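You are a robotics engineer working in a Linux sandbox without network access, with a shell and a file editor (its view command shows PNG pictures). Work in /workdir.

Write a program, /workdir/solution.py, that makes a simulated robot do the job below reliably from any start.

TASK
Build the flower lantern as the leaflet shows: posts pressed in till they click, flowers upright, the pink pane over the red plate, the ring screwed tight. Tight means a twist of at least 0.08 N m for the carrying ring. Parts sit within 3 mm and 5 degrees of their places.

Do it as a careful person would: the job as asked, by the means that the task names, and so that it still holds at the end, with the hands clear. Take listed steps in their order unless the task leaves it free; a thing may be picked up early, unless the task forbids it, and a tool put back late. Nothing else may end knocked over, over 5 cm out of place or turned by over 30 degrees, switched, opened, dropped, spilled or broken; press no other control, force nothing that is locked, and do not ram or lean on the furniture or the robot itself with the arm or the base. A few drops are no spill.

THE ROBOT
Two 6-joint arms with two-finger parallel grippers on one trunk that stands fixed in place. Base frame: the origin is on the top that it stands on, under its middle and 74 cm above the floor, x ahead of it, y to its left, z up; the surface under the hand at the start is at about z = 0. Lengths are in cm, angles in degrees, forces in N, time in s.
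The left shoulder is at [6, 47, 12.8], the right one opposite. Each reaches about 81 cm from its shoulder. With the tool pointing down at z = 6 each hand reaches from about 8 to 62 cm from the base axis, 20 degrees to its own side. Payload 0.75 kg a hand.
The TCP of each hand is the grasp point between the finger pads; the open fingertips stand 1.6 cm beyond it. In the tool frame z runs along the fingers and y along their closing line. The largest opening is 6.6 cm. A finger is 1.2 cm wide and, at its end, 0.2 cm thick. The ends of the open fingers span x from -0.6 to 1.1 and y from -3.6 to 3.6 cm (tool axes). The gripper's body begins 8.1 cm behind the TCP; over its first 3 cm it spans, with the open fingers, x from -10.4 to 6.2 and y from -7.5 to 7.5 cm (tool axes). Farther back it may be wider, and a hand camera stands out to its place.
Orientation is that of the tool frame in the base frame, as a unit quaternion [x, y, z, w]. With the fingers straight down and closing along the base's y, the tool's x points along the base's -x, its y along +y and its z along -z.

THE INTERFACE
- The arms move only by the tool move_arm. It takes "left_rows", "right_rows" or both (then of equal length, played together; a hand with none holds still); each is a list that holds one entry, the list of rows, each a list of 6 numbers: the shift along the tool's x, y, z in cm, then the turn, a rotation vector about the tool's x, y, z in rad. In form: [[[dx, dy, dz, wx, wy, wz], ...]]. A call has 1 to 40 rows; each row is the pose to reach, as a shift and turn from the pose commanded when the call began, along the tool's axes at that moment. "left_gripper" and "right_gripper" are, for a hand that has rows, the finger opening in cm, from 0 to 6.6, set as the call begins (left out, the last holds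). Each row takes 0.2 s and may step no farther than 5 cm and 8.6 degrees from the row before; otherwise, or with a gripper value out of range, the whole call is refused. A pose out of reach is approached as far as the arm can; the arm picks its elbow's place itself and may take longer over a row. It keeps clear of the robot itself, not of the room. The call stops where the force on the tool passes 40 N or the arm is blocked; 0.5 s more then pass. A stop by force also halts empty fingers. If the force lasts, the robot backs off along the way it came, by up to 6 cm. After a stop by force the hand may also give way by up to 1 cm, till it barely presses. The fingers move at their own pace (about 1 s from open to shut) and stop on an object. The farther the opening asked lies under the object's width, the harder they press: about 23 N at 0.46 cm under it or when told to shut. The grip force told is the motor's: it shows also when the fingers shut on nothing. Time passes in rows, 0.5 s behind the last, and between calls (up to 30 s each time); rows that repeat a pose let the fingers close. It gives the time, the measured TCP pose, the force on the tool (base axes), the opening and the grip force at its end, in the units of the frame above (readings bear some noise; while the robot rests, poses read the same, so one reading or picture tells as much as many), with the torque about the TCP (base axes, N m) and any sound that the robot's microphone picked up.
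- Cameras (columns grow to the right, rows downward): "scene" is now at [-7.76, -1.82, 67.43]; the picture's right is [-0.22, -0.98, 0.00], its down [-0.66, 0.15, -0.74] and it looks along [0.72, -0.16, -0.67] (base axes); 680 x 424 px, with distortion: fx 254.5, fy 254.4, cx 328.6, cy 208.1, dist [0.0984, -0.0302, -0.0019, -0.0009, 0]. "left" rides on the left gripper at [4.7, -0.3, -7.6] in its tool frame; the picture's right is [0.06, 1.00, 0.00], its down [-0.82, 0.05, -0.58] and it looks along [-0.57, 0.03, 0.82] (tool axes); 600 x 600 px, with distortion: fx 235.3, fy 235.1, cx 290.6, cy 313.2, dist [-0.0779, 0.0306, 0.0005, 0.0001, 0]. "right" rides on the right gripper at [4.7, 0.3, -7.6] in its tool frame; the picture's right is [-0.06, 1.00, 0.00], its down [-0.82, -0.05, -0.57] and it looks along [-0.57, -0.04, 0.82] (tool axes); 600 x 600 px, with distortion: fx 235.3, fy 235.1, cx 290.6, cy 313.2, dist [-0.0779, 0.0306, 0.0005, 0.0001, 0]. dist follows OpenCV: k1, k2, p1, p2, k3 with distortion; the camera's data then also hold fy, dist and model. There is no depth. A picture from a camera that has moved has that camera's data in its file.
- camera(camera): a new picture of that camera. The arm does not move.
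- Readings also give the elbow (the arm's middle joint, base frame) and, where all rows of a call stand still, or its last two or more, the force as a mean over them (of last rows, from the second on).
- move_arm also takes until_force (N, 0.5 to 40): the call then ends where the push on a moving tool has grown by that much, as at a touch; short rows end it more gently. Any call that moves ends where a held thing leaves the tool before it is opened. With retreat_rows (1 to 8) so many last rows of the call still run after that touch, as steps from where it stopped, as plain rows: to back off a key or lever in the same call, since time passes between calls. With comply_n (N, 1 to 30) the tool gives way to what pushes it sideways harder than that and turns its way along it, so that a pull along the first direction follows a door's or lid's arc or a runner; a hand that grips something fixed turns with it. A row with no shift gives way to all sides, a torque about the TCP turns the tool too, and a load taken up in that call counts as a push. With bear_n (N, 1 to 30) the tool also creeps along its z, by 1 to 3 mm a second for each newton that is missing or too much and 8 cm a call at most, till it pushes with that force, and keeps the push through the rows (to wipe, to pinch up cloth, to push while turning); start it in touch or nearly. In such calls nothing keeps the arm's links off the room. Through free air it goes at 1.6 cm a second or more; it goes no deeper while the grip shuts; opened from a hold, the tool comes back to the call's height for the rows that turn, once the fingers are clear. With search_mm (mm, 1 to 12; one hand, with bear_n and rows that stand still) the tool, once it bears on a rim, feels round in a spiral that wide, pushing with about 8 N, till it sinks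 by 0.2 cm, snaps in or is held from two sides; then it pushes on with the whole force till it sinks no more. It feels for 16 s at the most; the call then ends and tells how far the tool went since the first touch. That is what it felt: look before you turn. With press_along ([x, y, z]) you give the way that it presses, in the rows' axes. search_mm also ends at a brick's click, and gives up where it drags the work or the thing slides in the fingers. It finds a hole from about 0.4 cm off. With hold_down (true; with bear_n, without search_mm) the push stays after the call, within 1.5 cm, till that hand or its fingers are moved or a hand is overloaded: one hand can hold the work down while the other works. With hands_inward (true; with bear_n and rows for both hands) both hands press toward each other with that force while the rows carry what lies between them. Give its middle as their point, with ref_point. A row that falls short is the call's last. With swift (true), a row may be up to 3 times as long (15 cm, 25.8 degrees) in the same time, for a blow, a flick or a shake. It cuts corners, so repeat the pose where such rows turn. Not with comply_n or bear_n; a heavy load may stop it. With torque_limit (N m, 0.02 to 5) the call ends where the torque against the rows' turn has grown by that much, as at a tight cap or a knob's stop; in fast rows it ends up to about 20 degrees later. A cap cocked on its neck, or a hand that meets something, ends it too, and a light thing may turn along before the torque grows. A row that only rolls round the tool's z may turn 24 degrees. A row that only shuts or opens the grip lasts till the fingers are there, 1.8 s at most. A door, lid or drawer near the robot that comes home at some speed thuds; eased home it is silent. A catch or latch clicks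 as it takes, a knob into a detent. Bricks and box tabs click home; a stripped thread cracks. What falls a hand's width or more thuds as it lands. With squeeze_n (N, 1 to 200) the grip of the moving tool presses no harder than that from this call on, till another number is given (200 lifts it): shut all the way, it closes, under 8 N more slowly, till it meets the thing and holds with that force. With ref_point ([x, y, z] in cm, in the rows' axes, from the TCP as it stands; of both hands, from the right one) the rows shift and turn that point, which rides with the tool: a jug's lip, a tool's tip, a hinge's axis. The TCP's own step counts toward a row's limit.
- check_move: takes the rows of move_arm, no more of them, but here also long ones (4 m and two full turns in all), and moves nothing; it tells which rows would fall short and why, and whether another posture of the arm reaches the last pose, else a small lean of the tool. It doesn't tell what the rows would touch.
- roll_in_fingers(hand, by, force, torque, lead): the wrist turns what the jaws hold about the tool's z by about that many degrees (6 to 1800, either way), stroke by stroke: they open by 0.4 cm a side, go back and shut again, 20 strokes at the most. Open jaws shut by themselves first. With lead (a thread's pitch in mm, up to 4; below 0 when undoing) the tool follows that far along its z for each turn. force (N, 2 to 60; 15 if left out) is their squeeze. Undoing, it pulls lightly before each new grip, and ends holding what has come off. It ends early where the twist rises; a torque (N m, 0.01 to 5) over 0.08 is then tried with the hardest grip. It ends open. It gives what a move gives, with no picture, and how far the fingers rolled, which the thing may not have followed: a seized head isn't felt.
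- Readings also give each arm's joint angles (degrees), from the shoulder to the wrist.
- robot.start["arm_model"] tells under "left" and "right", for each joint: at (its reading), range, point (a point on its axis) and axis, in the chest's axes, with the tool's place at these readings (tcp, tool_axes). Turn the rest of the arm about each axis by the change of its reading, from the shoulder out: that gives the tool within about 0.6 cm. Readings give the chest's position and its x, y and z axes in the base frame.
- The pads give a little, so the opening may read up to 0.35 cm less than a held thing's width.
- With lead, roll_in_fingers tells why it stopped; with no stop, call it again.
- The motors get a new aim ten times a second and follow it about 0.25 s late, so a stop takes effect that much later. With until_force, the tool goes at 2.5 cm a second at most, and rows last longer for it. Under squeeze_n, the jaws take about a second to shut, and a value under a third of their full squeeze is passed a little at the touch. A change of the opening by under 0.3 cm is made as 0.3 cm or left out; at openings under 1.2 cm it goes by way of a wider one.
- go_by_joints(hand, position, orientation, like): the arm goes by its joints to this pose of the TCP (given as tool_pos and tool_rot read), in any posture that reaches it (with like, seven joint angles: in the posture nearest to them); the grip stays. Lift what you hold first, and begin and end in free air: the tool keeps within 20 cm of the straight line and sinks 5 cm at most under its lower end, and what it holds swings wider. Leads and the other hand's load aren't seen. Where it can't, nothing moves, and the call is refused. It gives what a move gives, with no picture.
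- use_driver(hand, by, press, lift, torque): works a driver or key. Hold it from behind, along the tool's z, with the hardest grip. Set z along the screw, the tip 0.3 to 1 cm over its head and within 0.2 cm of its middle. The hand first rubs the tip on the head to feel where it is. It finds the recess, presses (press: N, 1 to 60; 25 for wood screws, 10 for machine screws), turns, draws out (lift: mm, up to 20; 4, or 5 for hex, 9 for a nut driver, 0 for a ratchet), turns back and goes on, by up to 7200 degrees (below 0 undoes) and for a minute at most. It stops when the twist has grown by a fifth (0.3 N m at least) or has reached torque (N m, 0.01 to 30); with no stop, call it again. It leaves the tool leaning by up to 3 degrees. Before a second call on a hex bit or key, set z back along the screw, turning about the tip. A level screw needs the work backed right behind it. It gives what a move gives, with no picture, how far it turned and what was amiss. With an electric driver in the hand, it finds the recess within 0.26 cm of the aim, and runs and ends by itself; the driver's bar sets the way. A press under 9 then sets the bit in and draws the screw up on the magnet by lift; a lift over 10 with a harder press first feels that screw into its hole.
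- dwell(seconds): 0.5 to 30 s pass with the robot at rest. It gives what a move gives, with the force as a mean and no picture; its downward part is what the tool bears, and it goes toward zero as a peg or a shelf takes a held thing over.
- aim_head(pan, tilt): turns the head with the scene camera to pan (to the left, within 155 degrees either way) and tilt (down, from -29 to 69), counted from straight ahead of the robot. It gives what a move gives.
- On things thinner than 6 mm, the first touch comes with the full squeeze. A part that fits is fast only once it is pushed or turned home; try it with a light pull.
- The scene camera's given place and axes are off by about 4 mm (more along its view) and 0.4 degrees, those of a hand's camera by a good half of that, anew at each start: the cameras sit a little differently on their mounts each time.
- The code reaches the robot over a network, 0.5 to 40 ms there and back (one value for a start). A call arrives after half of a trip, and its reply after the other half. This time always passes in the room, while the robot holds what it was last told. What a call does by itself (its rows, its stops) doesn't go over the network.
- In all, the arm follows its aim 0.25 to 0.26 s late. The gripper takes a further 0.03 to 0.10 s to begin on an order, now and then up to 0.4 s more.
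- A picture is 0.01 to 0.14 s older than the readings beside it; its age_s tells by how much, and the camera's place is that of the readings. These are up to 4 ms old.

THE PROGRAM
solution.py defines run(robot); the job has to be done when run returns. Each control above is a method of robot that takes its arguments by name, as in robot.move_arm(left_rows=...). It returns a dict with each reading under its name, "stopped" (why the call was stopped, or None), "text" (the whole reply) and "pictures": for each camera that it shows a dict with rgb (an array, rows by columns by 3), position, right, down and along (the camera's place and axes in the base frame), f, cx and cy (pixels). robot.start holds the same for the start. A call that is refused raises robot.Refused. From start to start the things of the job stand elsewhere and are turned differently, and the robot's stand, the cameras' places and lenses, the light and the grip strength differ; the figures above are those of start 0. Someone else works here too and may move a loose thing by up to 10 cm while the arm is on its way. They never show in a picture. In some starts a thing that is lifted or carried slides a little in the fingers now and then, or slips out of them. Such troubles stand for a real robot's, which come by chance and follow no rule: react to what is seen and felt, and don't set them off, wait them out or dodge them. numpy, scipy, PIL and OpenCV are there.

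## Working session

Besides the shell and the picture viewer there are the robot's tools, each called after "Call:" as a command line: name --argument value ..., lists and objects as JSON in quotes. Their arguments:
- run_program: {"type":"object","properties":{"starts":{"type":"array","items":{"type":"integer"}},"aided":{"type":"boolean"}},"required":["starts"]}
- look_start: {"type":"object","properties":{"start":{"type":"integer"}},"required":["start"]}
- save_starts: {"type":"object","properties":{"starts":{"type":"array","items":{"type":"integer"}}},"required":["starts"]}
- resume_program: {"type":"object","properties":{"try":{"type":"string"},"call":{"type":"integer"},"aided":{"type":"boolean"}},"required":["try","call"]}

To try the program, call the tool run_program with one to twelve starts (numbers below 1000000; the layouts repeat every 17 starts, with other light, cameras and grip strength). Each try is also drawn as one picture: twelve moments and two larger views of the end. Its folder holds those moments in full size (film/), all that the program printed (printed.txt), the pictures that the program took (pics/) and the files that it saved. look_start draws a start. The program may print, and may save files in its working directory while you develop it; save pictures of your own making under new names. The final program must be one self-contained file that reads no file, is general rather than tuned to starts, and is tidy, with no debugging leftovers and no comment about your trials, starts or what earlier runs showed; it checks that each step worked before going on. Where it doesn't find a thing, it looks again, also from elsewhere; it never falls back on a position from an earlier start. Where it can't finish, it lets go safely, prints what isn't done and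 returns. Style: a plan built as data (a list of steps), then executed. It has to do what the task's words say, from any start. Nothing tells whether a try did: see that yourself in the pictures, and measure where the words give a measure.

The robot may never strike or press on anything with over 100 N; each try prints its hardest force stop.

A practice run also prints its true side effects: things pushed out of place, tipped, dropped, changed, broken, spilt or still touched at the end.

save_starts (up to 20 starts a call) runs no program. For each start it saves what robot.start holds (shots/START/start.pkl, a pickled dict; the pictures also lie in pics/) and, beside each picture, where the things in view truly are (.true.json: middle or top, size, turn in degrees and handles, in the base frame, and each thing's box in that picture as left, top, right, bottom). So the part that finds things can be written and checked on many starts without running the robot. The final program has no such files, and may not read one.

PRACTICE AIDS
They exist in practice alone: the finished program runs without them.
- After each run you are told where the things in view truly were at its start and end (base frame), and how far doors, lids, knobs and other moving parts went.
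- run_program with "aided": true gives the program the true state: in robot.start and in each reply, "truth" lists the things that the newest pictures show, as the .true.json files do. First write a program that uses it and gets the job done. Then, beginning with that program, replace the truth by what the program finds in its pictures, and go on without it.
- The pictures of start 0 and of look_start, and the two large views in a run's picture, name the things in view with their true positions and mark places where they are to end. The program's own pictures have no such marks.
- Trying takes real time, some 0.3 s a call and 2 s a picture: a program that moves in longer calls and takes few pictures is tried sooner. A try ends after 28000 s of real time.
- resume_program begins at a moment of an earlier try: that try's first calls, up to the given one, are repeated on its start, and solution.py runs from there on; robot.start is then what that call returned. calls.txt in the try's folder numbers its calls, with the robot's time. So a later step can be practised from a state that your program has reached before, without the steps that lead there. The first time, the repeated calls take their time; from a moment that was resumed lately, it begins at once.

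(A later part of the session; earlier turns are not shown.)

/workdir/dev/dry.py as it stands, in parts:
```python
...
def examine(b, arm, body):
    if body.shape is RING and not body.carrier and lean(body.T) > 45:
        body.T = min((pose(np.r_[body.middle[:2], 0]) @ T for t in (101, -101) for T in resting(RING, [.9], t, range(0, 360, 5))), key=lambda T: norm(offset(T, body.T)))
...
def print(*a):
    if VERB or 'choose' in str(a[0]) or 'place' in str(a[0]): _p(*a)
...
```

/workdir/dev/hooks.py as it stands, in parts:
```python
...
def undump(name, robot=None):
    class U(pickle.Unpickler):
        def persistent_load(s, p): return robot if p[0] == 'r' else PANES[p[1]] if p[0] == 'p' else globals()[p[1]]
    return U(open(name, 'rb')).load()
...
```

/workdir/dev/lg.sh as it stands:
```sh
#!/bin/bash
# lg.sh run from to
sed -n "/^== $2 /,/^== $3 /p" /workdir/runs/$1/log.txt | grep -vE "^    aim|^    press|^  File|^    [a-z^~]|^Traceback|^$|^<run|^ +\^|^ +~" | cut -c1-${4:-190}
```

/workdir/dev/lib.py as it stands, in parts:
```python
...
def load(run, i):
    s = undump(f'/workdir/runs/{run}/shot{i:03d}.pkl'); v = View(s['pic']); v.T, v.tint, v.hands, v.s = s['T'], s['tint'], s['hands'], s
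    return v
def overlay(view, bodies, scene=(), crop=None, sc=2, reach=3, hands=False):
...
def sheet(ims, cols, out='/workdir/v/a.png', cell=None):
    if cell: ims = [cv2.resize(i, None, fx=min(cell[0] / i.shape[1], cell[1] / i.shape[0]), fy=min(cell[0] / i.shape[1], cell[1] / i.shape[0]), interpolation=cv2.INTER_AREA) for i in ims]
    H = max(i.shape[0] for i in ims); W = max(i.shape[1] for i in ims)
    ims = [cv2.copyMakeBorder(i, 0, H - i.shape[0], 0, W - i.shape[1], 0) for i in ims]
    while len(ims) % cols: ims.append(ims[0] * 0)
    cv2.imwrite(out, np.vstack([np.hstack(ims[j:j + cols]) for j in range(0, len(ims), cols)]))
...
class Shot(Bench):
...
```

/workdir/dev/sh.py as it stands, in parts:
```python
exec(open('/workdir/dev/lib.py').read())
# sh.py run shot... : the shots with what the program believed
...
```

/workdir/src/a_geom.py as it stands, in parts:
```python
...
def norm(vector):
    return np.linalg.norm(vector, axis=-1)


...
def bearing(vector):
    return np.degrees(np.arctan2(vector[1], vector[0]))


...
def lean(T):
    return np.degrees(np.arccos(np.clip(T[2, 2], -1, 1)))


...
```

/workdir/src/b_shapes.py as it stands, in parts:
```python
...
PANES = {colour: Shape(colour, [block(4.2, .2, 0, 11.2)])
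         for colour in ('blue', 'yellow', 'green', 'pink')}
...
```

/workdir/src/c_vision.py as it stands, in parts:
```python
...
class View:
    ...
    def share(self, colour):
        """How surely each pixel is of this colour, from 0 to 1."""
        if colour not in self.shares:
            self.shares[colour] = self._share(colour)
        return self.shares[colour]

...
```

View /workdir/v/a.png

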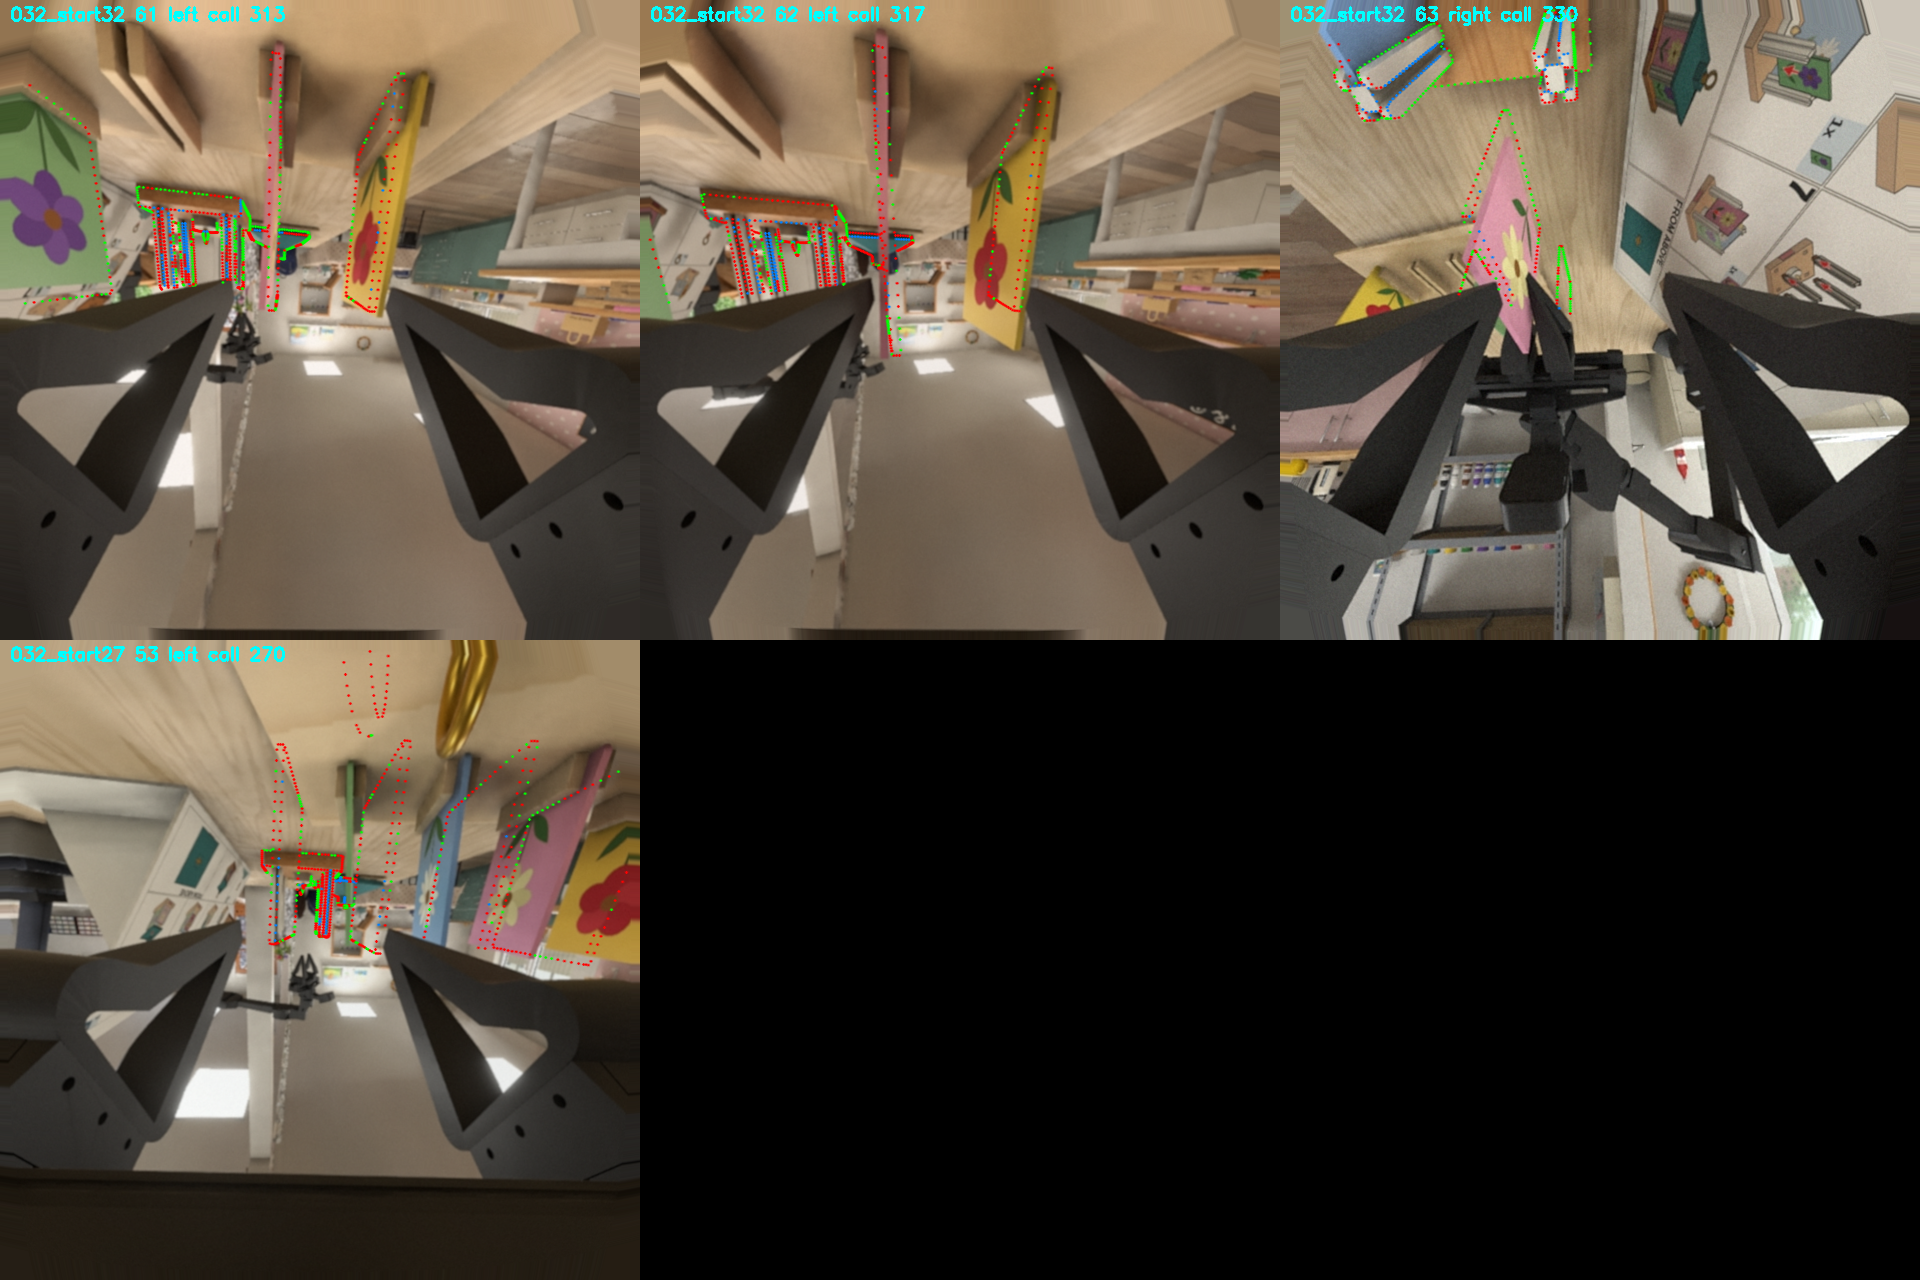

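```bash
cd /workdir && dev/lg.sh 032_start27 trouble277 trouble438 170
```

```text
== trouble277 call 277 clock 479 real 1145 cpu 146
again 0.78 teal [ 52.06 -29.6    0.94] yaw 66.4 lean 1.3 | true c [52.1, -29.3, 4.3] yaw 66.0 tilt 0 foot [0.9, 7.6] dxy [ 0.03 -0.28]
again 0.35 blue [49.78 22.62  0.98] yaw -168.3 lean 0.2 | true c [49.2, 19.6, 6.5] yaw 103.0 tilt 3 foot [0.9, 12.1] dxy [0.59 3.01]
again 0.40 yellow [57.95 21.64  0.78] yaw 98.5 lean 2.4 | true c [61.1, 22.4, 6.5] yaw 104.0 tilt 4 foot [0.9, 12.1] dxy [-3.36 -0.85]
again 0.42 green [43.46 18.99  0.88] yaw -115.9 lean 1.6 | true c [43.1, 18.1, 6.5] yaw 104.0 tilt 4 foot [0.9, 12.1] dxy [0.21 0.91]
again 0.36 pink [55.45 24.27  1.  ] yaw -157.8 lean 1.7 | true c [54.9, 20.9, 6.5] yaw 104.0 tilt 4 foot [0.9, 12.1] dxy [0.41 3.27]
again 0.66 gold [43.45 30.2   0.81] yaw 102.0 lean 1.5 | true c [43.4, 30.5, 3.1] yaw 103.0 tilt 0 foot [0.9, 5.2] dxy [ 0.01 -0.27]
survey blue [49.86 19.22  0.95] yaw 103.9 lean 0.8 | true c [49.2, 19.6, 6.5] yaw 103.0 tilt 3 foot [0.9, 12.1] dxy [ 0.59 -0.34]
missing yellow
survey green [43.19 17.89  0.92] yaw 99.7 lean 1.6 | true c [43.1, 18.1, 6.5] yaw 104.0 tilt 4 foot [0.9, 12.1] dxy [ 0.18 -0.08]
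survey pink [55.2  20.61  0.93] yaw 104.2 lean 2.0 | true c [54.9, 20.9, 6.5] yaw 104.0 tilt 4 foot [0.9, 12.1] dxy [ 0.1  -0.29]
again 0.74 teal [ 51.85 -29.5    0.94] yaw 66.3 lean 1.2 | true c [52.1, -29.3, 4.3] yaw 66.0 tilt 0 foot [0.9, 7.6] dxy [-0.19 -0.19]
again 0.54 gold [43.63 29.86  0.97] yaw 103.4 lean 0.2 | true c [43.4, 30.5, 3.1] yaw 103.0 tilt 0 foot [0.9, 5.2] dxy [ 0.23 -0.63]
again 0.56 blue [49.86 19.14  0.94] yaw 103.9 lean 1.0 | true c [49.2, 19.6, 6.5] yaw 103.0 tilt 3 foot [0.9, 12.1] dxy [ 0.6  -0.38]
again 0.54 green [43.18 17.66  0.92] yaw 97.2 lean 1.2 | true c [43.1, 18.1, 6.5] yaw 104.0 tilt 4 foot [0.9, 12.1] dxy [ 0.19 -0.42]
again 0.72 pink [55.2  20.75  0.83] yaw 99.4 lean 2.0 | true c [54.9, 20.9, 6.5] yaw 104.0 tilt 4 foot [0.9, 12.1] dxy [ 0.15 -0.04]
survey yellow [61.48 22.6   0.87] yaw 104.4 lean 2.1 | true c [61.1, 22.4, 6.5] yaw 104.0 tilt 4 foot [0.9, 12.1] dxy [0.18 0.17]
survey green [43.12 17.63  1.01] yaw -82.5 lean 1.3 | true c [43.1, 18.1, 6.5] yaw 104.0 tilt 4 foot [0.9, 12.1] dxy [ 0.12 -0.39]
missing gold
  choose left cost 0.62 tilt 71 heading -77
  refit blue [69] [0.52 0.52 0.42] [-0.12 -0.14 -0.1   0.76  1.46 -0.87]
  examine 69 trust 0.52 blue [49.74 19.    0.84] yaw 103.0 lean 0.8 | true c [49.2, 19.6, 6.5] yaw 103.0 tilt 3 foot [0.9, 12.1] dxy [ 0.62 -0.59]
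  choose left cost 0.14 tilt 70 heading -75
  at grasp [-0.    0.01  0.16  0.08  0.1   0.17]
  gap 0.25 31.5 [-0.19 -0.09  0.13 -0.05  1.13  0.23]
  choose right cost 1.89 tilt 25 heading 90
  refit blue [70] [0.7  0.98] [ 0.01  0.99 -0.03  1.65 -0.15  0.97]
  examine 70 trust 0.98 blue [38.03  1.02  9.78] yaw 91.1 lean 1.7 | true c [37.8, 0.6, 15.3] yaw 90.0 tilt 3 foot [9.5, 21.1] dxy [0.23 0.26]
  choose right cost 2.31 tilt 27 heading 91
  at grasp [ 0.11 -0.01 -0.08 -0.11  0.05  0.06]
  gap 0.25 30.7 [-0.03  0.13 -0.05 -0.11 -0.19  0.34]
== above_blue call 348 clock 654 real 1569 cpu 276
  refit wood [71] [0.97] [ 0.38 -0.12  0.28  0.38 -0.65  0.17]
  refit wood [72] [0.67 0.94] [-0.67 -0.08 -0.24 -0.32  0.58 -0.47]
  refit blue [71, 72] [0.81 0.79 0.83 0.8 ] [ 0.11 -0.05  0.12  0.14 -0.   -0.16]
  joint 0.93
  rel blue [ 4.77  0.1  20.25] lean 1.6 err [0.17 0.5  0.05] tilt 1 foot [15.8, 27.1] base [39.5, -11.3, 1.2] -91.0
  refit wood [73] [0.98] [-0.01  0.01  0.05  0.01 -0.03 -0.12]
  refit wood [74] [0.52 0.94] [-0.71 -0.09 -0.31 -0.3   0.74 -0.38]
  refit blue [73, 74] [0.85] [ 0.02 -0.06 -0.03 -0.32 -0.05 -0.08]
  joint 0.94
  rel blue [ 4.78  0.08 19.3 ] lean 3.3 err [0.08 0.38 0.  ] tilt 4 foot [14.6, 26.4] base [39.5, -11.3, 1.2] -91.0
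  is_at [-0.01 -0.01  0.01 -0.16 -0.25  0.12]
  aimed [ 0.   -0.    0.73] [-0.16 -0.25  0.12]
  dip [-0.07  0.07 -0.36] [-5.9, -4.0, -0.6] [ 0.02  0.95 -0.01 -0.19 -0.1   0.25]
  in [-0.    0.    0.13  0.14  0.26  0.19] [-12.8, -9.8, -6.2] [ 0.29  0.59  0.26 -0.46 -0.46  0.31]
  refit wood [75] [0.97] [ 0.02  0.02 -0.01  0.03 -0.06  0.09]
  refit wood [76] [0.64 0.94] [-0.66 -0.08 -0.27 -0.33  0.74 -0.31]
  refit blue [75, 76] [0.79 0.82 0.78 0.77] [ 0.05  0.   -0.    0.02 -0.44 -0.32]
  joint 0.94
  rel blue [ 4.88  0.26 15.94] lean 1.2 err [ 0.18  0.36 -0.06] tilt 0 foot [11.5, 22.8] base [39.5, -11.3, 1.2] -91.0
  is_at [ 0.09 -0.03  0.17 -0.05  0.17 -1.06]
  down [-0.03  0.1   0.44  0.13  0.34 -0.25] [-0.3, -0.6, 5.1] [ 0.16  0.69  0.9  -0.02 -0.69 -0.58]
  refit wood [77] [0.98] [-0.12  0.05 -0.01  0.12  0.1  -0.06]
  refit wood [78] [0.56 0.9 ] [-0.55 -0.15 -0.26 -0.41  0.56 -0.42]
  refit blue [77, 78] [0.97] [ 0.05  0.   -0.27  0.69 -0.55 -0.22]
  joint 0.95
  rel blue [4.84 0.39 6.53] lean 0.4 err [ 0.14  0.39 -0.27] tilt 0 foot [2.4, 13.6] base [39.5, -11.3, 1.2] -91.0
  accept [ 0.16  0.35 -0.24  0.66 -0.74 -0.19]
== blue call 371 clock 687 real 1661 cpu 290
  choose left cost 0.54 tilt 70 heading -81
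  refit yellow [79] [0.85] [ 0.41 -0.47  0.15  0.08 -1.05  1.71]
  examine 79 trust 0.85 yellow [61.89 22.12  1.02] yaw 106.1 lean 3.2 | true c [61.1, 22.4, 6.5] yaw 104.0 tilt 4 foot [0.9, 12.1] dxy [ 0.48 -0.31]
  choose left cost 0.13 tilt 71 heading -83
  at grasp [ 0.09 -0.   -0.09 -0.18  0.21  0.35]
  gap 0.25 31.0 [ 0.03 -0.01  0.07 -0.31 -0.05  0.01]
  choose right cost 1.76 tilt 25 heading 90
  refit yellow [80] [0.95] [ 0.38  0.34 -0.   -0.37 -1.04  0.85]
  examine 80 trust 0.95 yellow [38.6   0.45 10.09] yaw 90.9 lean 1.2 | true c [38.3, 0.2, 15.7] yaw 90.0 tilt 2 foot [10.0, 21.3] dxy [0.19 0.28]
  choose right cost 1.61 tilt 25 heading 91
  at grasp [ 0.03  0.02  0.14  0.02 -0.07 -0.01]
  gap 0.25 30.9 [-0.16  0.12  0.08  0.2   0.23  0.14]
== above_yellow call 395 clock 748 real 1761 cpu 295
  refit wood [81] [0.99] [-0.01 -0.2  -0.    0.29  0.71  0.3 ]
  refit wood [82] [0.76 0.84 0.84] [-0.43  0.76 -0.24  0.59  0.02 -0.52]
  refit yellow [81, 82] [0.87] [-0.09  0.08  0.21  0.19  0.01 -0.51]
  joint 0.90
  rel yellow [-0.05  5.03 20.69] lean 0.9 err [ 0.35  0.23 -0.01] tilt 1 foot [16.3, 27.5] base [39.5, -11.3, 1.2] -91.0
  refit wood [83] [0.97] [-0.05 -0.03  0.04 -0.18  0.08  0.14]
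  refit wood [84] [0.74 0.82 0.83] [-0.34  0.78 -0.26  0.64 -0.15 -0.81]
  refit yellow [83, 84] [0.9] [-0.02 -0.05 -0.    0.18 -0.01 -0.93]
  joint 0.89
  rel yellow [ 0.04  4.8  19.22] lean 3.7 err [ 0.34  0.2  -0.08] tilt 5 foot [14.5, 26.4] base [39.5, -11.3, 1.2] -91.0
  is_at [-0.01 -0.12 -0.02  0.5  -0.34 -0.7 ]
  aimed [ 0.01 -0.06  0.65] [ 0.5  -0.34 -0.7 ]
  dip [ 0.06 -0.27 -0.22] [-2.0, -5.0, 1.7] [-0.02  1.21 -0.17  0.4  -0.14 -0.55]
  dip [ 0.26 -0.31 -0.68] [0.3, -0.8, 6.0] [ 0.13  1.47 -0.23  0.52  0.3  -0.31]
  in [ 0.23  0.28  1.81  1.24 -2.3   0.26] [-8.3, -9.6, 8.6] [-0.83  2.46 -0.13  1.55  0.38 -0.63]
  refit wood [85] [0.54 0.54 0.43] [ 0.12  0.01  0.14  0.18 -0.51  0.64]
  refit wood [86] [0.46 0.48 0.48] [0. 0. 0. 0. 0. 0.]
Trouble in trying to slide in the yellow pane: the lantern is not where it was
== trouble412 call 412 clock 771 real 1830 cpu 304
again 0.65 teal [ 52.41 -29.8    0.86] yaw 65.8 lean 1.9 | true c [52.1, -29.3, 4.3] yaw 66.0 tilt 0 foot [0.9, 7.6] dxy [ 0.38 -0.58]
again 0.79 pink [55.01 20.69  0.92] yaw 104.6 lean 0.8 | true c [54.9, 21.0, 6.5] yaw 104.0 tilt 4 foot [0.9, 12.1] dxy [ 0.03 -0.3 ]
again 0.74 green [43.43 18.13  0.68] yaw 104.0 lean 2.3 | true c [43.1, 18.1, 6.5] yaw 104.0 tilt 4 foot [0.9, 12.1] dxy [ 0.44 -0.16]
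missing gold
again 0.64 teal [ 52.39 -29.95   1.3 ] yaw 67.2 lean 1.3 | true c [52.1, -29.3, 4.3] yaw 66.0 tilt 0 foot [0.9, 7.6] dxy [ 0.32 -0.58]
again 0.66 pink [55.01 20.6   0.84] yaw 96.8 lean 2.4 | true c [54.9, 21.0, 6.5] yaw 104.0 tilt 4 foot [0.9, 12.1] dxy [ 0.13 -0.16]
again 0.65 green [43.46 18.07  0.51] yaw 104.0 lean 2.8 | true c [43.1, 18.1, 6.5] yaw 104.0 tilt 4 foot [0.9, 12.1] dxy [ 0.47 -0.29]
survey gold [61.56 22.38 -0.02] yaw 96.8 lean 0.1 | true c [43.3, 30.5, 3.1] yaw 103.0 tilt 0 foot [0.9, 5.2] dxy [18.26 -8.13]
Trouble in trying to slide in the yellow pane: the part cannot be brought to its place
== trouble438 call 438 clock 835 real 2036 cpu 359
```

```bash
cd /workdir && dev/lg.sh 032_start25 blue trouble481 170 | grep -vE "refit wood|joint"
```

```text
== blue call 343 clock 513 real 1224 cpu 128
  choose left cost 0.56 tilt 70 heading -77
  refit yellow [68] [0.55 0.54 0.43] [ 0.14  0.02 -0.    0.57  0.37  1.43]
  refit yellow [68] [0.97] [ 0.16 -0.32  0.1   0.76  0.28 -0.05]
  examine 68 trust 0.97 yellow [59.3  20.69  1.02] yaw 114.4 lean 2.0 | true c [56.7, 22.7, 6.5] yaw 97.0 tilt 2 foot [0.9, 12.1] dxy [ 2.52 -2.18]
  choose left cost 2.66 tilt 69 heading -70
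  refit yellow [69] [0.41 0.76 0.58] [ 0.34 -0.02 -0.45 -0.73  0.66 -5.41]
  examine 69 trust 0.76 yellow [59.64 20.68  0.57] yaw 109.0 lean 1.0 | true c [56.7, 22.7, 6.5] yaw 97.0 tilt 2 foot [0.9, 12.1] dxy [ 2.91 -2.12]
  choose left cost 0.52 tilt 69 heading -73
  at grasp [-0.05 -0.16  0.27  0.05 -0.19 -0.11]
  gap 0.4 20.7 [-0.14 -0.33  0.36  0.01 -0.71 -0.55]
  choose right cost 1.98 tilt 25 heading 90
  refit yellow [70] [0.67 0.79 0.65 0.17] [ 0.23  0.84 -0.07 -1.21  0.6  -4.05]
  examine 70 trust 0.79 yellow [38.39  0.93 10.42] yaw 86.0 lean 1.0 | true c [65.3, 23.9, 6.5] yaw 103.0 tilt 3 foot [0.9, 12.1] dxy [-26.91 -22.88]
  choose right cost 4.49 tilt 19 heading 86
  refit yellow [71] [0.66 0.74 0.65 0.  ] [ 0.08 -0.13 -0.03  0.75 -0.19 -1.17]
  examine 71 trust 0.74 yellow [38.47  0.84 10.43] yaw 84.9 lean 0.3 | true c [65.3, 23.9, 6.5] yaw 103.0 tilt 3 foot [0.9, 12.1] dxy [-26.85 -23.04]
  choose right cost 3.89 tilt 25 heading 85
  at grasp [ 0.05  0.09 -0.06 -0.05 -0.03 -0.13]
  gap 0.29 21.0 [-0.43  0.39 -0.03  0.01 -0.22  1.08]
== above_yellow call 378 clock 581 real 1341 cpu 136
  refit yellow [72, 73] [0.7  0.55 0.5  0.49] [-0.08 -0.26  0.17 -0.11  0.82  0.41]
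  rel yellow [-4.94 -0.09 20.77] lean 1.5 err [-30.74 -35.09  15.47] tilt 3 foot [0.9, 12.1] base [39.5, -11.1, 1.2] 0.0
  refit yellow [74, 75] [0.65 0.66 0.25 0.38] [ 0.01  0.12  0.55  2.13  0.64 -1.99]
  rel yellow [-4.59 -0.23 19.93] lean 6.9 err [-30.39 -35.23  14.63] tilt 3 foot [0.9, 12.1] base [39.5, -11.1, 1.2] 0.0
  is_at [-0.1   0.23  0.6   2.5   0.55 -1.73]
  refit yellow [76, 77] [0.71 0.68 0.51 0.54] [-0.15  0.02  0.12 -0.07  0.48  0.58]
  rel yellow [-4.68 -0.23 19.56] lean 4.1 err [-30.48 -35.23  14.26] tilt 3 foot [0.9, 12.1] base [39.5, -11.1, 1.2] 0.0
  is_at [-0.15 -0.06  0.2  -0.15  0.05  0.81]
  aimed [-0.02  0.01  1.27] [ 0.24 -0.06  0.93]
  dip [ 0.21  0.21 -0.55] [-6.1, -5.9, -2.5] [ 0.04  0.45  0.37 -0.08 -0.07  0.54]
  in [ 0.25 -0.01  0.12  0.25  0.19 -0.42] [-9.0, -9.7, -3.9] [ 0.54  0.58  0.17 -0.44 -0.1   0.11]
  refit yellow [78, 79] [0.67 0.71 0.32 0.74] [-0.5   0.17  3.96 -1.79 -1.6   2.65]
  rel yellow [-4.86  0.43 19.89] lean 2.7 err [-30.66 -34.57  14.59] tilt 3 foot [0.9, 12.1] base [39.5, -11.1, 1.2] 0.0
  is_at [-0.14  0.15  4.06 -2.13 -1.66  1.89]
  refit yellow [80, 81] [0.68 0.65 0.46 0.38] [ 0.03 -0.04  0.12 -0.08 -0.37  0.36]
  rel yellow [-4.84  0.42 19.76] lean 3.2 err [-30.64 -34.58  14.46] tilt 3 foot [0.9, 12.1] base [39.5, -11.1, 1.2] 0.0
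  refit yellow [82, 83] [0.55 0.47 0.31 0.25] [ 0.06  0.08  0.05  1.26 -1.32  1.43]
  rel yellow [-4.68 -0.48 19.51] lean 5.7 err [-30.48 -35.18  14.21] tilt 3 foot [0.9, 12.1] base [39.5, -10.8, 1.2] -1.0
  is_at [-0.03 -0.22  0.16  1.32 -1.52  2.44]
  aimed [ 0.13 -0.15  0.8 ] [ 1.49 -2.09  2.73]
  dip [ 0.09 -0.1  -0.35] [-3.4, -3.6, 2.3] [ 0.14  1.08 -0.18 -0.63  0.55  0.75]
  in [-0.07  0.25 -0.09  0.66  0.12  1.07] [-9.5, -7.6, -2.7] [ 0.26  0.57 -0.34 -1.19  0.25  1.77]
  refit yellow [84, 85] [0.52 0.52 0.46 0.71] [-0.58  0.46  8.59 41.62 -5.41  6.02]
  rel yellow [-5.46 -3.   22.92] lean 41.4 err [-31.26 -37.6   17.62] tilt 3 foot [0.9, 12.1] base [39.5, -10.7, 1.2] 0.0
  is_at [-0.63  0.62  8.49 41.42 -5.14  6.78]
  refit yellow [86, 87] [0.54 0.54 0.52 0.45] [-0.15  0.12  0.1   0.92  0.42  0.22]
  rel yellow [-5.67 -2.95 18.  ] lean 44.2 err [-31.57 -37.45  12.7 ] tilt 3 foot [0.9, 12.1] base [39.4, -10.6, 1.2] -1.0
  refit yellow [88, 89] [0.57 0.57 0.54 0.48] [-0.09  0.23 -0.05  0.33 -1.14  1.35]
  rel yellow [-4.86  0.35 19.48] lean 3.9 err [-31.06 -37.75  14.48] tilt 3 foot [0.9, 12.1] base [39.1, -14.2, 1.5] -8.0
  is_at [-0.14  0.3   0.11 -0.85 -2.59  1.91]
  aimed [ 0.28 -0.04  1.21] [-0.77 -2.74  0.84]
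  dip [ 0.25  0.39 -0.06] [-10.0, -7.9, 2.1] [-0.31  1.04  0.69 -0.01 -0.61 -0.82]
  dip [ 0.15  0.68 -0.25] [-15.0, -13.9, 2.1] [-0.29  1.26  0.82 -0.02 -1.09 -1.61]
  refit yellow [90, 91] [0.44 0.3  0.36 0.42] [-0.  0.  0.  0. -0.  0.]
Trouble in trying to slide in the yellow pane: the part is not where it should be
== trouble454 call 454 clock 689 real 1658 cpu 181
again 0.46 teal [ 45.24 -37.82  -0.  ] yaw 80.7 lean 0.5 | true c [55.4, -49.3, 4.1] yaw -48.0 tilt 4 foot [0.0, 8.1] dxy [-10.14  11.5 ]
again 0.41 green [42.73 20.4   0.89] yaw -139.7 lean 0.2 | true c [46.5, 19.6, 6.5] yaw 103.0 tilt 3 foot [0.9, 12.1] dxy [-3.78  0.82]
again 0.41 pink [52.3 22.6  0.9] yaw -156.8 lean 0.2 | true c [41.8, -39.2, 20.6] yaw 35.0 tilt 14 foot [14.2, 27.1] dxy [10.5  61.82]
again 0.38 gold [37.13 32.83  0.01] yaw 72.7 lean 0.1 | true c [45.8, 34.7, 1.5] yaw 99.0 tilt 101 foot [0.2, 2.9] dxy [-8.67 -1.87]
missing teal
survey green [46.97 19.35  0.62] yaw 103.2 lean 0.2 | true c [46.5, 19.6, 6.5] yaw 103.0 tilt 3 foot [0.9, 12.1] dxy [ 0.49 -0.24]
survey pink [ 59.82 -49.41   0.91] yaw 128.3 lean 0.2 | true c [41.8, -39.2, 20.6] yaw 35.0 tilt 14 foot [14.2, 27.1] dxy [ 18.03 -10.19]
survey gold [44.1  33.91  2.14] yaw 99.1 lean 99.4 | true c [45.8, 34.7, 1.5] yaw 99.0 tilt 101 foot [0.2, 2.9] dxy [ 0.38 -0.45]
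again 0.71 green [46.95 19.39  0.54] yaw 103.3 lean 0.4 | true c [46.5, 19.6, 6.5] yaw 103.0 tilt 3 foot [0.9, 12.1] dxy [ 0.48 -0.23]
again 0.55 pink [ 59.89 -49.63   0.93] yaw 130.4 lean 0.8 | true c [41.8, -39.2, 21.0] yaw 36.0 tilt 14 foot [14.6, 27.5] dxy [ 18.13 -10.36]
again 0.68 gold [44.09 33.85  2.3 ] yaw 98.3 lean 98.5 | true c [45.8, 34.7, 1.5] yaw 99.0 tilt 101 foot [0.2, 2.9] dxy [ 0.38 -0.54]
missing teal
survey pink [ 51.85 -52.27   0.89] yaw 97.6 lean 0.3 | true c [41.8, -39.2, 21.0] yaw 36.0 tilt 14 foot [14.6, 27.5] dxy [ 10.05 -13.09]
Trouble in trying to slide in the yellow pane: the part cannot be brought to its place
== trouble481 call 481 clock 761 real 1925 cpu 243
```

```bash
cd /workdir && cat > dev/moves.py <<'EOF'
exec(open('/workdir/dev/lib.py').read())
# moves.py run... : when things moved that no hand held
for run in sorted(sum((glob.glob('/workdir/runs/%s*' % a) for a in sys.argv[1:]), [])):
    last = {}; print('##', os.path.basename(run))
    for f in sorted(glob.glob(run + '/shot*.pkl')):
        s = undump(f)
        for t in s['truth']:
            if 'board' in t['name'] or 'leaflet' in t['name'] or 'base' in t['name']:
                p = last.get(t['name'])
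                if p and norm(np.subtract(p[0], t['centre'])) > (.6 if 'base' in t['name'] else .25): print('  ', t['name'], 'shots', p[2], f[-7:-4], 'calls', p[3], s['call'], p[0], p[1], '->', t['centre'], t['yaw'])
                last[t['name']] = t['centre'], t['yaw'], f[-7:-4], s['call']
EOF
python dev/moves.py 032 023
```

```text
## 023_start0
   lantern base shots 021 022 calls 46 58 [42.7, -1.8, 1.2] 169.0 -> [40.9, -11.1, 1.2] 180.0
## 023_start11
   lantern base shots 021 022 calls 46 59 [44.0, -6.7, 1.2] -171.0 -> [40.4, -10.7, 1.2] 179.0
## 023_start3
   lantern base shots 021 022 calls 46 56 [46.5, -8.8, 1.2] -46.0 -> [41.1, -11.7, 1.2] -90.0
## 023_start4
   lantern base shots 021 022 calls 46 57 [40.5, -6.8, 1.2] -151.0 -> [40.1, -10.7, 1.2] -180.0
## 023_start7
   lantern base shots 021 022 calls 47 62 [49.9, -3.7, 1.2] -155.0 -> [40.0, -10.7, 1.2] -90.0
## 023_start9
   lantern base shots 020 021 calls 43 46 [49.6, -4.9, 1.2] 61.0 -> [57.1, -4.1, 1.2] 57.0
   lantern base shots 022 023 calls 49 64 [57.1, -4.1, 1.2] 57.0 -> [40.2, -11.4, 1.2] 90.0
## 032_start17
   lantern base shots 021 022 calls 68 79 [42.7, -1.8, 1.2] 169.0 -> [38.8, -11.4, 1.2] 90.0
   lantern base shots 115 116 calls 555 560 [38.7, -11.3, 1.2] 89.0 -> [38.8, -11.1, 1.9] 89.0
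   lantern base shots 117 118 calls 562 565 [38.8, -11.1, 1.9] 89.0 -> [38.8, -11.3, 1.2] 89.0
## 032_start18
   lantern base shots 021 022 calls 69 83 [43.1, -5.1, 1.2] -74.0 -> [39.1, -11.0, 1.2] -90.0
## 032_start19
   lantern base shots 021 022 calls 68 85 [40.7, -3.2, 1.2] -141.0 -> [39.0, -10.2, 1.2] -90.0
## 032_start22
   lantern base shots 021 022 calls 68 79 [40.3, -5.8, 1.2] 127.0 -> [39.6, -11.1, 1.2] 91.0
## 032_start23
   lantern base shots 028 029 calls 90 102 [46.5, -7.1, 1.2] 165.0 -> [39.4, -10.8, 1.2] -180.0
   lantern base shots 142 143 calls 764 790 [39.5, -10.8, 1.2] -179.0 -> [39.0, -10.2, 1.2] 176.0
## 032_start25
   lantern base shots 021 022 calls 68 80 [42.8, -7.3, 1.2] -11.0 -> [39.5, -11.1, 1.2] 0.0
   lantern base shots 057 058 calls 307 315 [39.5, -11.1, 1.2] 0.0 -> [39.4, -11.1, 1.8] 0.0
   lantern base shots 059 060 calls 317 320 [39.4, -11.1, 1.8] 0.0 -> [39.5, -11.1, 1.2] 0.0
   pane rack board shots 069 070 calls 352 365 [46.7, 26.5, 1.4] 97.0 -> [54.5, 26.5, 1.4] 103.0
   lantern base shots 087 088 calls 432 436 [39.4, -10.6, 1.2] -1.0 -> [39.1, -14.2, 1.5] -8.0
   lantern base shots 091 092 calls 454 460 [39.3, -14.6, 1.3] -11.0 -> [45.7, -40.3, 4.4] -54.0
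   lantern base shots 107 108 calls 504 506 [45.6, -40.8, 3.8] -53.0 -> [43.9, -39.9, 2.9] -32.0
## 032_start27
   lantern base shots 021 022 calls 68 84 [49.6, -2.1, 1.2] -115.0 -> [39.5, -11.3, 1.2] -91.0
   pane rack board shots 023 024 calls 89 103 [47.2, 25.3, 1.4] 97.0 -> [50.9, 25.1, 1.4] 104.0
## 032_start29
   lantern base shots 021 022 calls 68 81 [48.9, -9.8, 1.2] -115.0 -> [38.9, -11.7, 1.2] -89.0
## 032_start30
   lantern base shots 021 022 calls 68 84 [50.2, -1.0, 1.2] 42.0 -> [39.6, -11.1, 1.2] 1.0
   lantern base shots 121 122 calls 640 662 [39.6, -11.1, 1.2] 1.0 -> [39.2, -10.5, 1.2] -4.0
## 032_start31
   lantern base shots 021 022 calls 68 81 [40.1, -4.5, 1.2] 83.0 -> [39.5, -11.4, 1.2] 90.0
## 032_start32
   lantern base shots 021 022 calls 69 82 [49.1, -7.7, 1.2] -101.0 -> [38.2, -10.6, 1.2] -90.0
   pane rack board shots 062 063 calls 317 330 [46.7, 23.4, 1.4] 93.0 -> [54.5, 22.4, 1.4] 99.0
## 032_start33
   lantern base shots 021 022 calls 69 80 [43.2, -3.8, 1.2] -45.0 -> [49.2, -1.3, 1.2] -53.0
   lantern base shots 029 030 calls 102 116 [49.2, -1.3, 1.2] -53.0 -> [39.0, -11.0, 1.2] 0.0
```

```bash
cd /workdir && dev/lg.sh 032_start27 base light 170 | head -30; echo; dev/lg.sh 032_start22 base light 170 | head -12;  echo; dev/lg.sh 032_start17 cal light 170 | grep -vE "^again|joint|survey white|survey (blue|green|pink|yel)" | head -60
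```

```text
== base call 84 clock 171 real 547 cpu 79
  choose left cost 1.91 tilt 8 heading -6
  refit white [23] [0.9] [0.18 0.18 0.23 0.4  0.66 0.94]
  examine 23 trust 0.90 white [33.08 24.67  0.84] yaw -101.1 lean 25.4 | true c [31.8, 25.0, 3.0] yaw 71.0 tilt 28 foot [-0.4, 6.5] dxy [ 0.22 -0.17]
  choose left cost 1.42 tilt 2 heading -13
  at grasp [-0.05  0.02  0.06 -0.03  0.05  0.3 ]
  gap 3.64 30.0 [-0.01 -0.01  0.19 -0.17 -0.16  0.29]
  choose left cost 2.34 tilt 45 heading 0
  refit white [24] [0.89] [ 0.02 -0.24 -0.13 -2.04  0.46 -1.74]
  examine 24 trust 0.89 white [50.11  5.77  0.16] yaw 88.7 lean 2.0 | true c [50.0, 6.2, 2.5] yaw -102.0 tilt 0 foot [0.0, 5.0] dxy [ 0.13 -0.34]
  choose right cost 2.79 tilt 53 heading 88
  refit white [25] [0.81 0.94] [-0.1   0.31  0.01  1.53 -0.58  2.44]
  examine 25 trust 0.94 white [50.02  6.08  0.17] yaw 91.1 lean 0.4 | true c [50.0, 6.2, 2.5] yaw -102.0 tilt 0 foot [0.0, 5.0] dxy [ 0.01 -0.1 ]
  choose left cost 2.38 tilt 45 heading 2
  refit white [26] [0.91] [ 0.03 -0.28 -0.02 -1.17  0.97 -1.25]
  examine 26 trust 0.91 white [50.05  5.8   0.14] yaw 89.9 lean 1.8 | true c [50.0, 6.2, 2.5] yaw -102.0 tilt 0 foot [0.0, 5.0] dxy [ 0.08 -0.33]
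  choose left cost 2.32 tilt 44 heading 1
  at grasp [-0.08 -0.11 -0.04 -0.08 -0.05 -0.16]
  gap 3.61 30.9 [-0.06 -0.17 -0.04 -0.12 -0.15 -0.05]
  refit wood [27] [0.97] [-0.13  0.27 -0.1   0.7   0.57  0.09]
  refit white [27] [0.85 0.85 0.6  0.35] [-0.23  0.09  0.24 -0.72 -0.03  0.41]
  rel white [-0.2  -0.34  7.13] lean 1.7 err [0.1  0.06 0.13] tilt 2 foot [5.6, 10.8] base [39.5, -11.3, 1.2] -91.0
  refit wood [28] [0.99] [ 0.07 -0.01  0.01  0.09 -0.08 -0.07]
  refit white [28] [0.94] [-0.    0.01 -0.01  0.2   0.16  0.21]
  rel white [-0.04  0.07  4.35] lean 1.0 err [0.06 0.07 0.15] tilt 0 foot [2.9, 7.9] base [39.5, -11.3, 1.2] -91.0
  is_at [-0.12  0.06 -0.05  0.3   0.08  0.37]
  aimed [ 0.12 -0.13  1.01] [-0.11  0.06  0.25]
  dip [ 0.08  0.   -0.53] [-4.6, 5.2, 4.2] [-0.04  0.74 -0.04  0.19 -0.21 -0.22]
  in [ 0.08 -0.04  0.14 -0.25  0.23  0.32] [15.3, -18.9, -3.0] [-0.11 -0.78  0.41  0.08 -0.07  0.37]
  refit wood [29] [0.9] [ 0.03 -0.   -0.01  0.07  0.07 -0.08]

== base call 79 clock 165 real 499 cpu 70
  choose left cost 2.09 tilt 33 heading -147
  choose left cost 2.09 tilt 33 heading -147
  refit white [23] [0.21 0.22 0.48] [0. 0. 0. 0. 0. 0.]
  examine 23 trust 0.00 white [32.51 35.31  0.68] yaw -91.6 lean 20.8 | true c [29.8, 43.7, 2.5] yaw -3.0 tilt 0 foot [0.0, 5.0] dxy [ 1.82 -8.38]
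Trouble in trying to set the light into the well: the part is not where it was
== trouble84 call 84 clock 184 real 538 cpu 80
again 0.83 teal [ 50.79 -36.5    0.92] yaw 43.7 lean 0.2 | true c [51.5, -35.9, 4.3] yaw -46.0 tilt 0 foot [0.9, 7.6] dxy [-0.7  -0.62]
again 0.70 blue [43.99 19.41  1.17] yaw 91.1 lean 0.2 | true c [44.3, 20.0, 6.5] yaw 92.0 tilt 2 foot [0.9, 12.1] dxy [-0.32 -0.61]
again 0.61 yellow [56.56 19.71  0.8 ] yaw 91.5 lean 1.5 | true c [57.1, 20.4, 6.5] yaw 92.0 tilt 2 foot [0.9, 12.1] dxy [-0.41 -0.77]
again 0.73 green [37.74 19.61  1.09] yaw 90.1 lean 1.1 | true c [37.9, 19.8, 6.5] yaw 92.0 tilt 2 foot [0.9, 12.1] dxy [-0.2  -0.09]
again 0.72 pink [50.91 19.58  1.21] yaw 91.2 lean 3.3 | true c [50.7, 20.2, 6.5] yaw 92.0 tilt 2 foot [0.9, 12.1] dxy [-0.11 -0.67]

== cal call 44 clock 93 real 170 cpu 21
survey teal [ 49.24 -38.39   0.81] yaw -4.9 lean 1.5 | true c [49.1, -38.2, 4.3] yaw 85.0 tilt 0 foot [0.9, 7.6] dxy [ 0.09 -0.26]
survey gold [40.01 33.65  0.99] yaw 86.4 lean 0.5 | true c [39.6, 33.3, 3.1] yaw 86.0 tilt 0 foot [0.9, 5.2] dxy [0.4  0.35]
== survey call 64 clock 119 real 463 cpu 72
  choose right cost 0.69 tilt 21 heading 79
  refit wood [21] [0.86] [ 0.04 -0.17  0.2   0.56  0.98  0.14]
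  examine 21 trust 0.86 wood [43.47 -2.1   0.14] yaw -11.1 lean 1.8 | true c [42.7, -1.8, 1.2] yaw 169.0 tilt 0 foot [0.0, 2.4] dxy [ 0.76 -0.33]
  choose right cost 0.30 tilt 22 heading 79
  at grasp [ 0.01  0.12 -0.08 -0.   -0.54  0.08]
  gap 4.76 32.9 [-0.07  0.04 -0.01 -0.13 -0.31 -0.22]
  refit wood [22] [0.96] [-0.04  0.01 -0.05 -0.06 -1.04 -0.26]
  examine 22 trust 0.96 wood [ 39.16 -11.4    0.  ] yaw -90.3 lean 1.0 | true c [38.8, -11.4, 1.2] yaw 90.0 tilt 0 foot [0.0, 2.4] dxy [ 0.34 -0.  ]
== base call 79 clock 171 real 526 cpu 74
Trouble in trying to set the light into the well: there is no way to take hold of the part
== trouble79 call 79 clock 171 real 555 cpu 90
  choose left cost 1.10 tilt 45 heading -79
  choose left cost 1.10 tilt 45 heading -79
  refit white [30] [0.93] [-0.23  0.39  0.1  -1.41 -0.56 -1.66]
  examine 30 trust 0.93 white [63.57 26.23  0.1 ] yaw -5.0 lean 1.9 | true c [63.4, 25.9, 2.5] yaw 104.0 tilt 0 foot [0.0, 5.0] dxy [0.12 0.39]
  choose left cost 0.71 tilt 47 heading -81
  at grasp [-0.18 -0.08 -0.21 -0.06  0.43  0.07]
  gap 3.64 32.9 [-0.17 -0.1  -0.17 -0.06  0.5   0.22]
  refit wood [31] [0.43 0.45 0.31] [0. 0. 0. 0. 0. 0.]
Trouble in trying to set the light into the well: the lantern is not where it was
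== trouble115 call 115 clock 268 real 744 cpu 136
  refit wood [36] [0.51 0.5  0.35] [ 0.1  -0.02 -0.   -0.1  -0.07 -0.08]
  refit white [36] [0.88] [-0.1   0.16  0.11  2.13  0.02  1.54]
  rel white [-0.96  0.01  6.13] lean 3.6 err [0.74 0.01 0.13] tilt 3 foot [4.6, 9.9] base [38.8, -11.4, 1.2] 90.0
  refit wood [37] [0.49 0.47 0.45] [0. 0. 0. 0. 0. 0.]
Trouble in trying to set the light into the well: the lantern is not where it was
== trouble136 call 136 clock 317 real 872 cpu 160
  refit wood [42] [0.51 0.57 0.38] [ 0.5   0.14  0.05  0.41 -0.86  2.76]
  refit white [42] [0.86] [-0.   -0.    0.    0.05  0.12  0.89]
  rel white [-1.1  -0.08  5.68] lean 1.4 err [ 0.3   0.02 -0.02] tilt 2 foot [4.3, 9.5] base [38.8, -11.4, 1.2] 90.0
  refit wood [43] [0.7  0.95] [ 0.29  0.04 -0.11 -0.75  0.62 -2.92]
  refit white [43] [0.91] [-0.01  0.07  0.01  0.03 -0.33  0.01]
  rel white [-0.4  -0.12  4.53] lean 2.4 err [-0.1  -0.02  0.13] tilt 1 foot [3.1, 8.2] base [38.8, -11.4, 1.2] 90.0
  is_at [-0.26 -0.07  0.14  0.64 -0.82  3.24]
  aimed [ 0.11 -0.2   1.41] [ 0.01 -1.31  3.51]
  dip [-0.04 -0.04 -0.07] [-2.9, 3.2, 4.0] [-0.04  1.25 -0.33  0.72  0.47 -0.76]
  dip [-0.17  0.11 -0.86] [-1.3, 2.0, 4.3] [-0.03  1.25 -0.05  0.72  0.26 -0.68]
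  in [-0.11 -0.05  0.23 -0.07 -0.19  0.07] [-8.5, 9.6, 3.0] [ 0.29  1.18 -0.59 -0.31  0.35  0.34]
  refit wood [44] [0.85 0.88] [-0.02  0.04 -0.04  0.06 -0.01  0.15]
  refit white [44] [0.9] [-0.01 -0.06 -0.01 -0.03  0.28  0.3 ]
  rel white [-0.12 -0.16  2.84] lean 1.4 err [-0.02 -0.06  0.14] tilt 0 foot [1.4, 6.4] base [38.8, -11.4, 1.2] 90.0
  is_at [-0.06 -0.16  0.29 -0.23  0.03  0.25]
  refit wood [45] [0.91] [-0.02 -0.09  0.02 -0.28  0.13 -0.15]
  refit white [45] [0.96] [-0.02 -0.08  0.12 -1.2   0.2   0.19]
  rel white [-0.06  0.04  2.4 ] lean 1.6 err [0.04 0.14 0.1 ] tilt 0 foot [1.0, 6.0] base [38.8, -11.4, 1.2] 90.0
  accept [-0.01  0.    0.1  -0.91  0.07  0.34]
== light call 170 clock 373 real 1000 cpu 177
```

```bash
cd /workdir && cat > dev/t.py <<'EOF'
exec(open('/workdir/dev/lib.py').read())
ims = []
for run, i, col in (('032_start25', 68, 'yellow'), ('032_start32', 61, 'yellow'), ('032_start27', 69, 'blue')):
    v = load(run, i); b = Shot(v); p = [x for x in b.parts if x.shape is PANES[col]][0]
    T0 = p.T; print(run, 'prior', T0[:3, 3], bearing(T0[:3, 0]), lean(T0), [(t['centre'], t['yaw']) for t in v.s['truth'] if col in t['name']])
    crop = (200, 0, 520, 360)
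    ims.append(overlay(v, [p], b.things, crop=crop, sc=2, hands=True))
    examine(b, None, p)
    ims.append(overlay(v, [p], b.things, crop=crop, sc=2))
    ims.append(cv2.resize(np.dstack([(v.share(col) * 255).astype(np.uint8)] * 3), None, fx=2, fy=2)[0:720, 400:1040])
sheet(ims, 3, cell=(560, 560))
EOF
python dev/t.py
```

```text
032_start25 prior [56.73 22.38  0.79] 96.86227649618212 2.3045608473575374 [([56.7, 22.7, 6.5], 97.0)]
  refit yellow [0] [0.55 0.54 0.43] [ 0.14  0.02 -0.    0.57  0.37  1.43]
  refit yellow [0] [0.97] [ 0.16 -0.32  0.1   0.76  0.28 -0.05]
  examine 0 trust 0.97 yellow [59.3  20.69  1.02] yaw 114.4 lean 2.0 | true c [56.7, 22.7, 6.5] yaw 97.0 tilt 2 foot [0.9, 12.1] dxy [ 2.52 -2.18]
032_start32 prior [56.98 18.23  0.79] 98.11747010446585 0.9461859806403292 [([56.4, 18.8, 6.5], 93.0)]
  refit yellow [0] [0.56 0.49 0.71] [ 2.26 -0.64 -0.27  1.01 -2.91  8.95]
  refit yellow [0] [0.71 0.75 0.75] [ 0.15 -0.1  -1.1  -0.16 -0.13  0.36]
  examine 0 trust 0.75 yellow [59.42 17.34 -0.62] yaw 106.9 lean 3.0 | true c [56.4, 18.8, 6.5] yaw 93.0 tilt 2 foot [0.9, 12.1] dxy [ 2.77 -1.59]
032_start27 prior [49.86 19.14  0.94] 103.85758446695392 1.0380425106452922 [([49.2, 19.6, 6.5], 103.0)]
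  refit blue [0] [0.52 0.52 0.42] [-0.12 -0.14 -0.1   0.76  1.46 -0.87]
  examine 0 trust 0.52 blue [49.74 19.    0.84] yaw 103.0 lean 0.8 | true c [49.2, 19.6, 6.5] yaw 103.0 tilt 3 foot [0.9, 12.1] dxy [ 0.62 -0.59]
```

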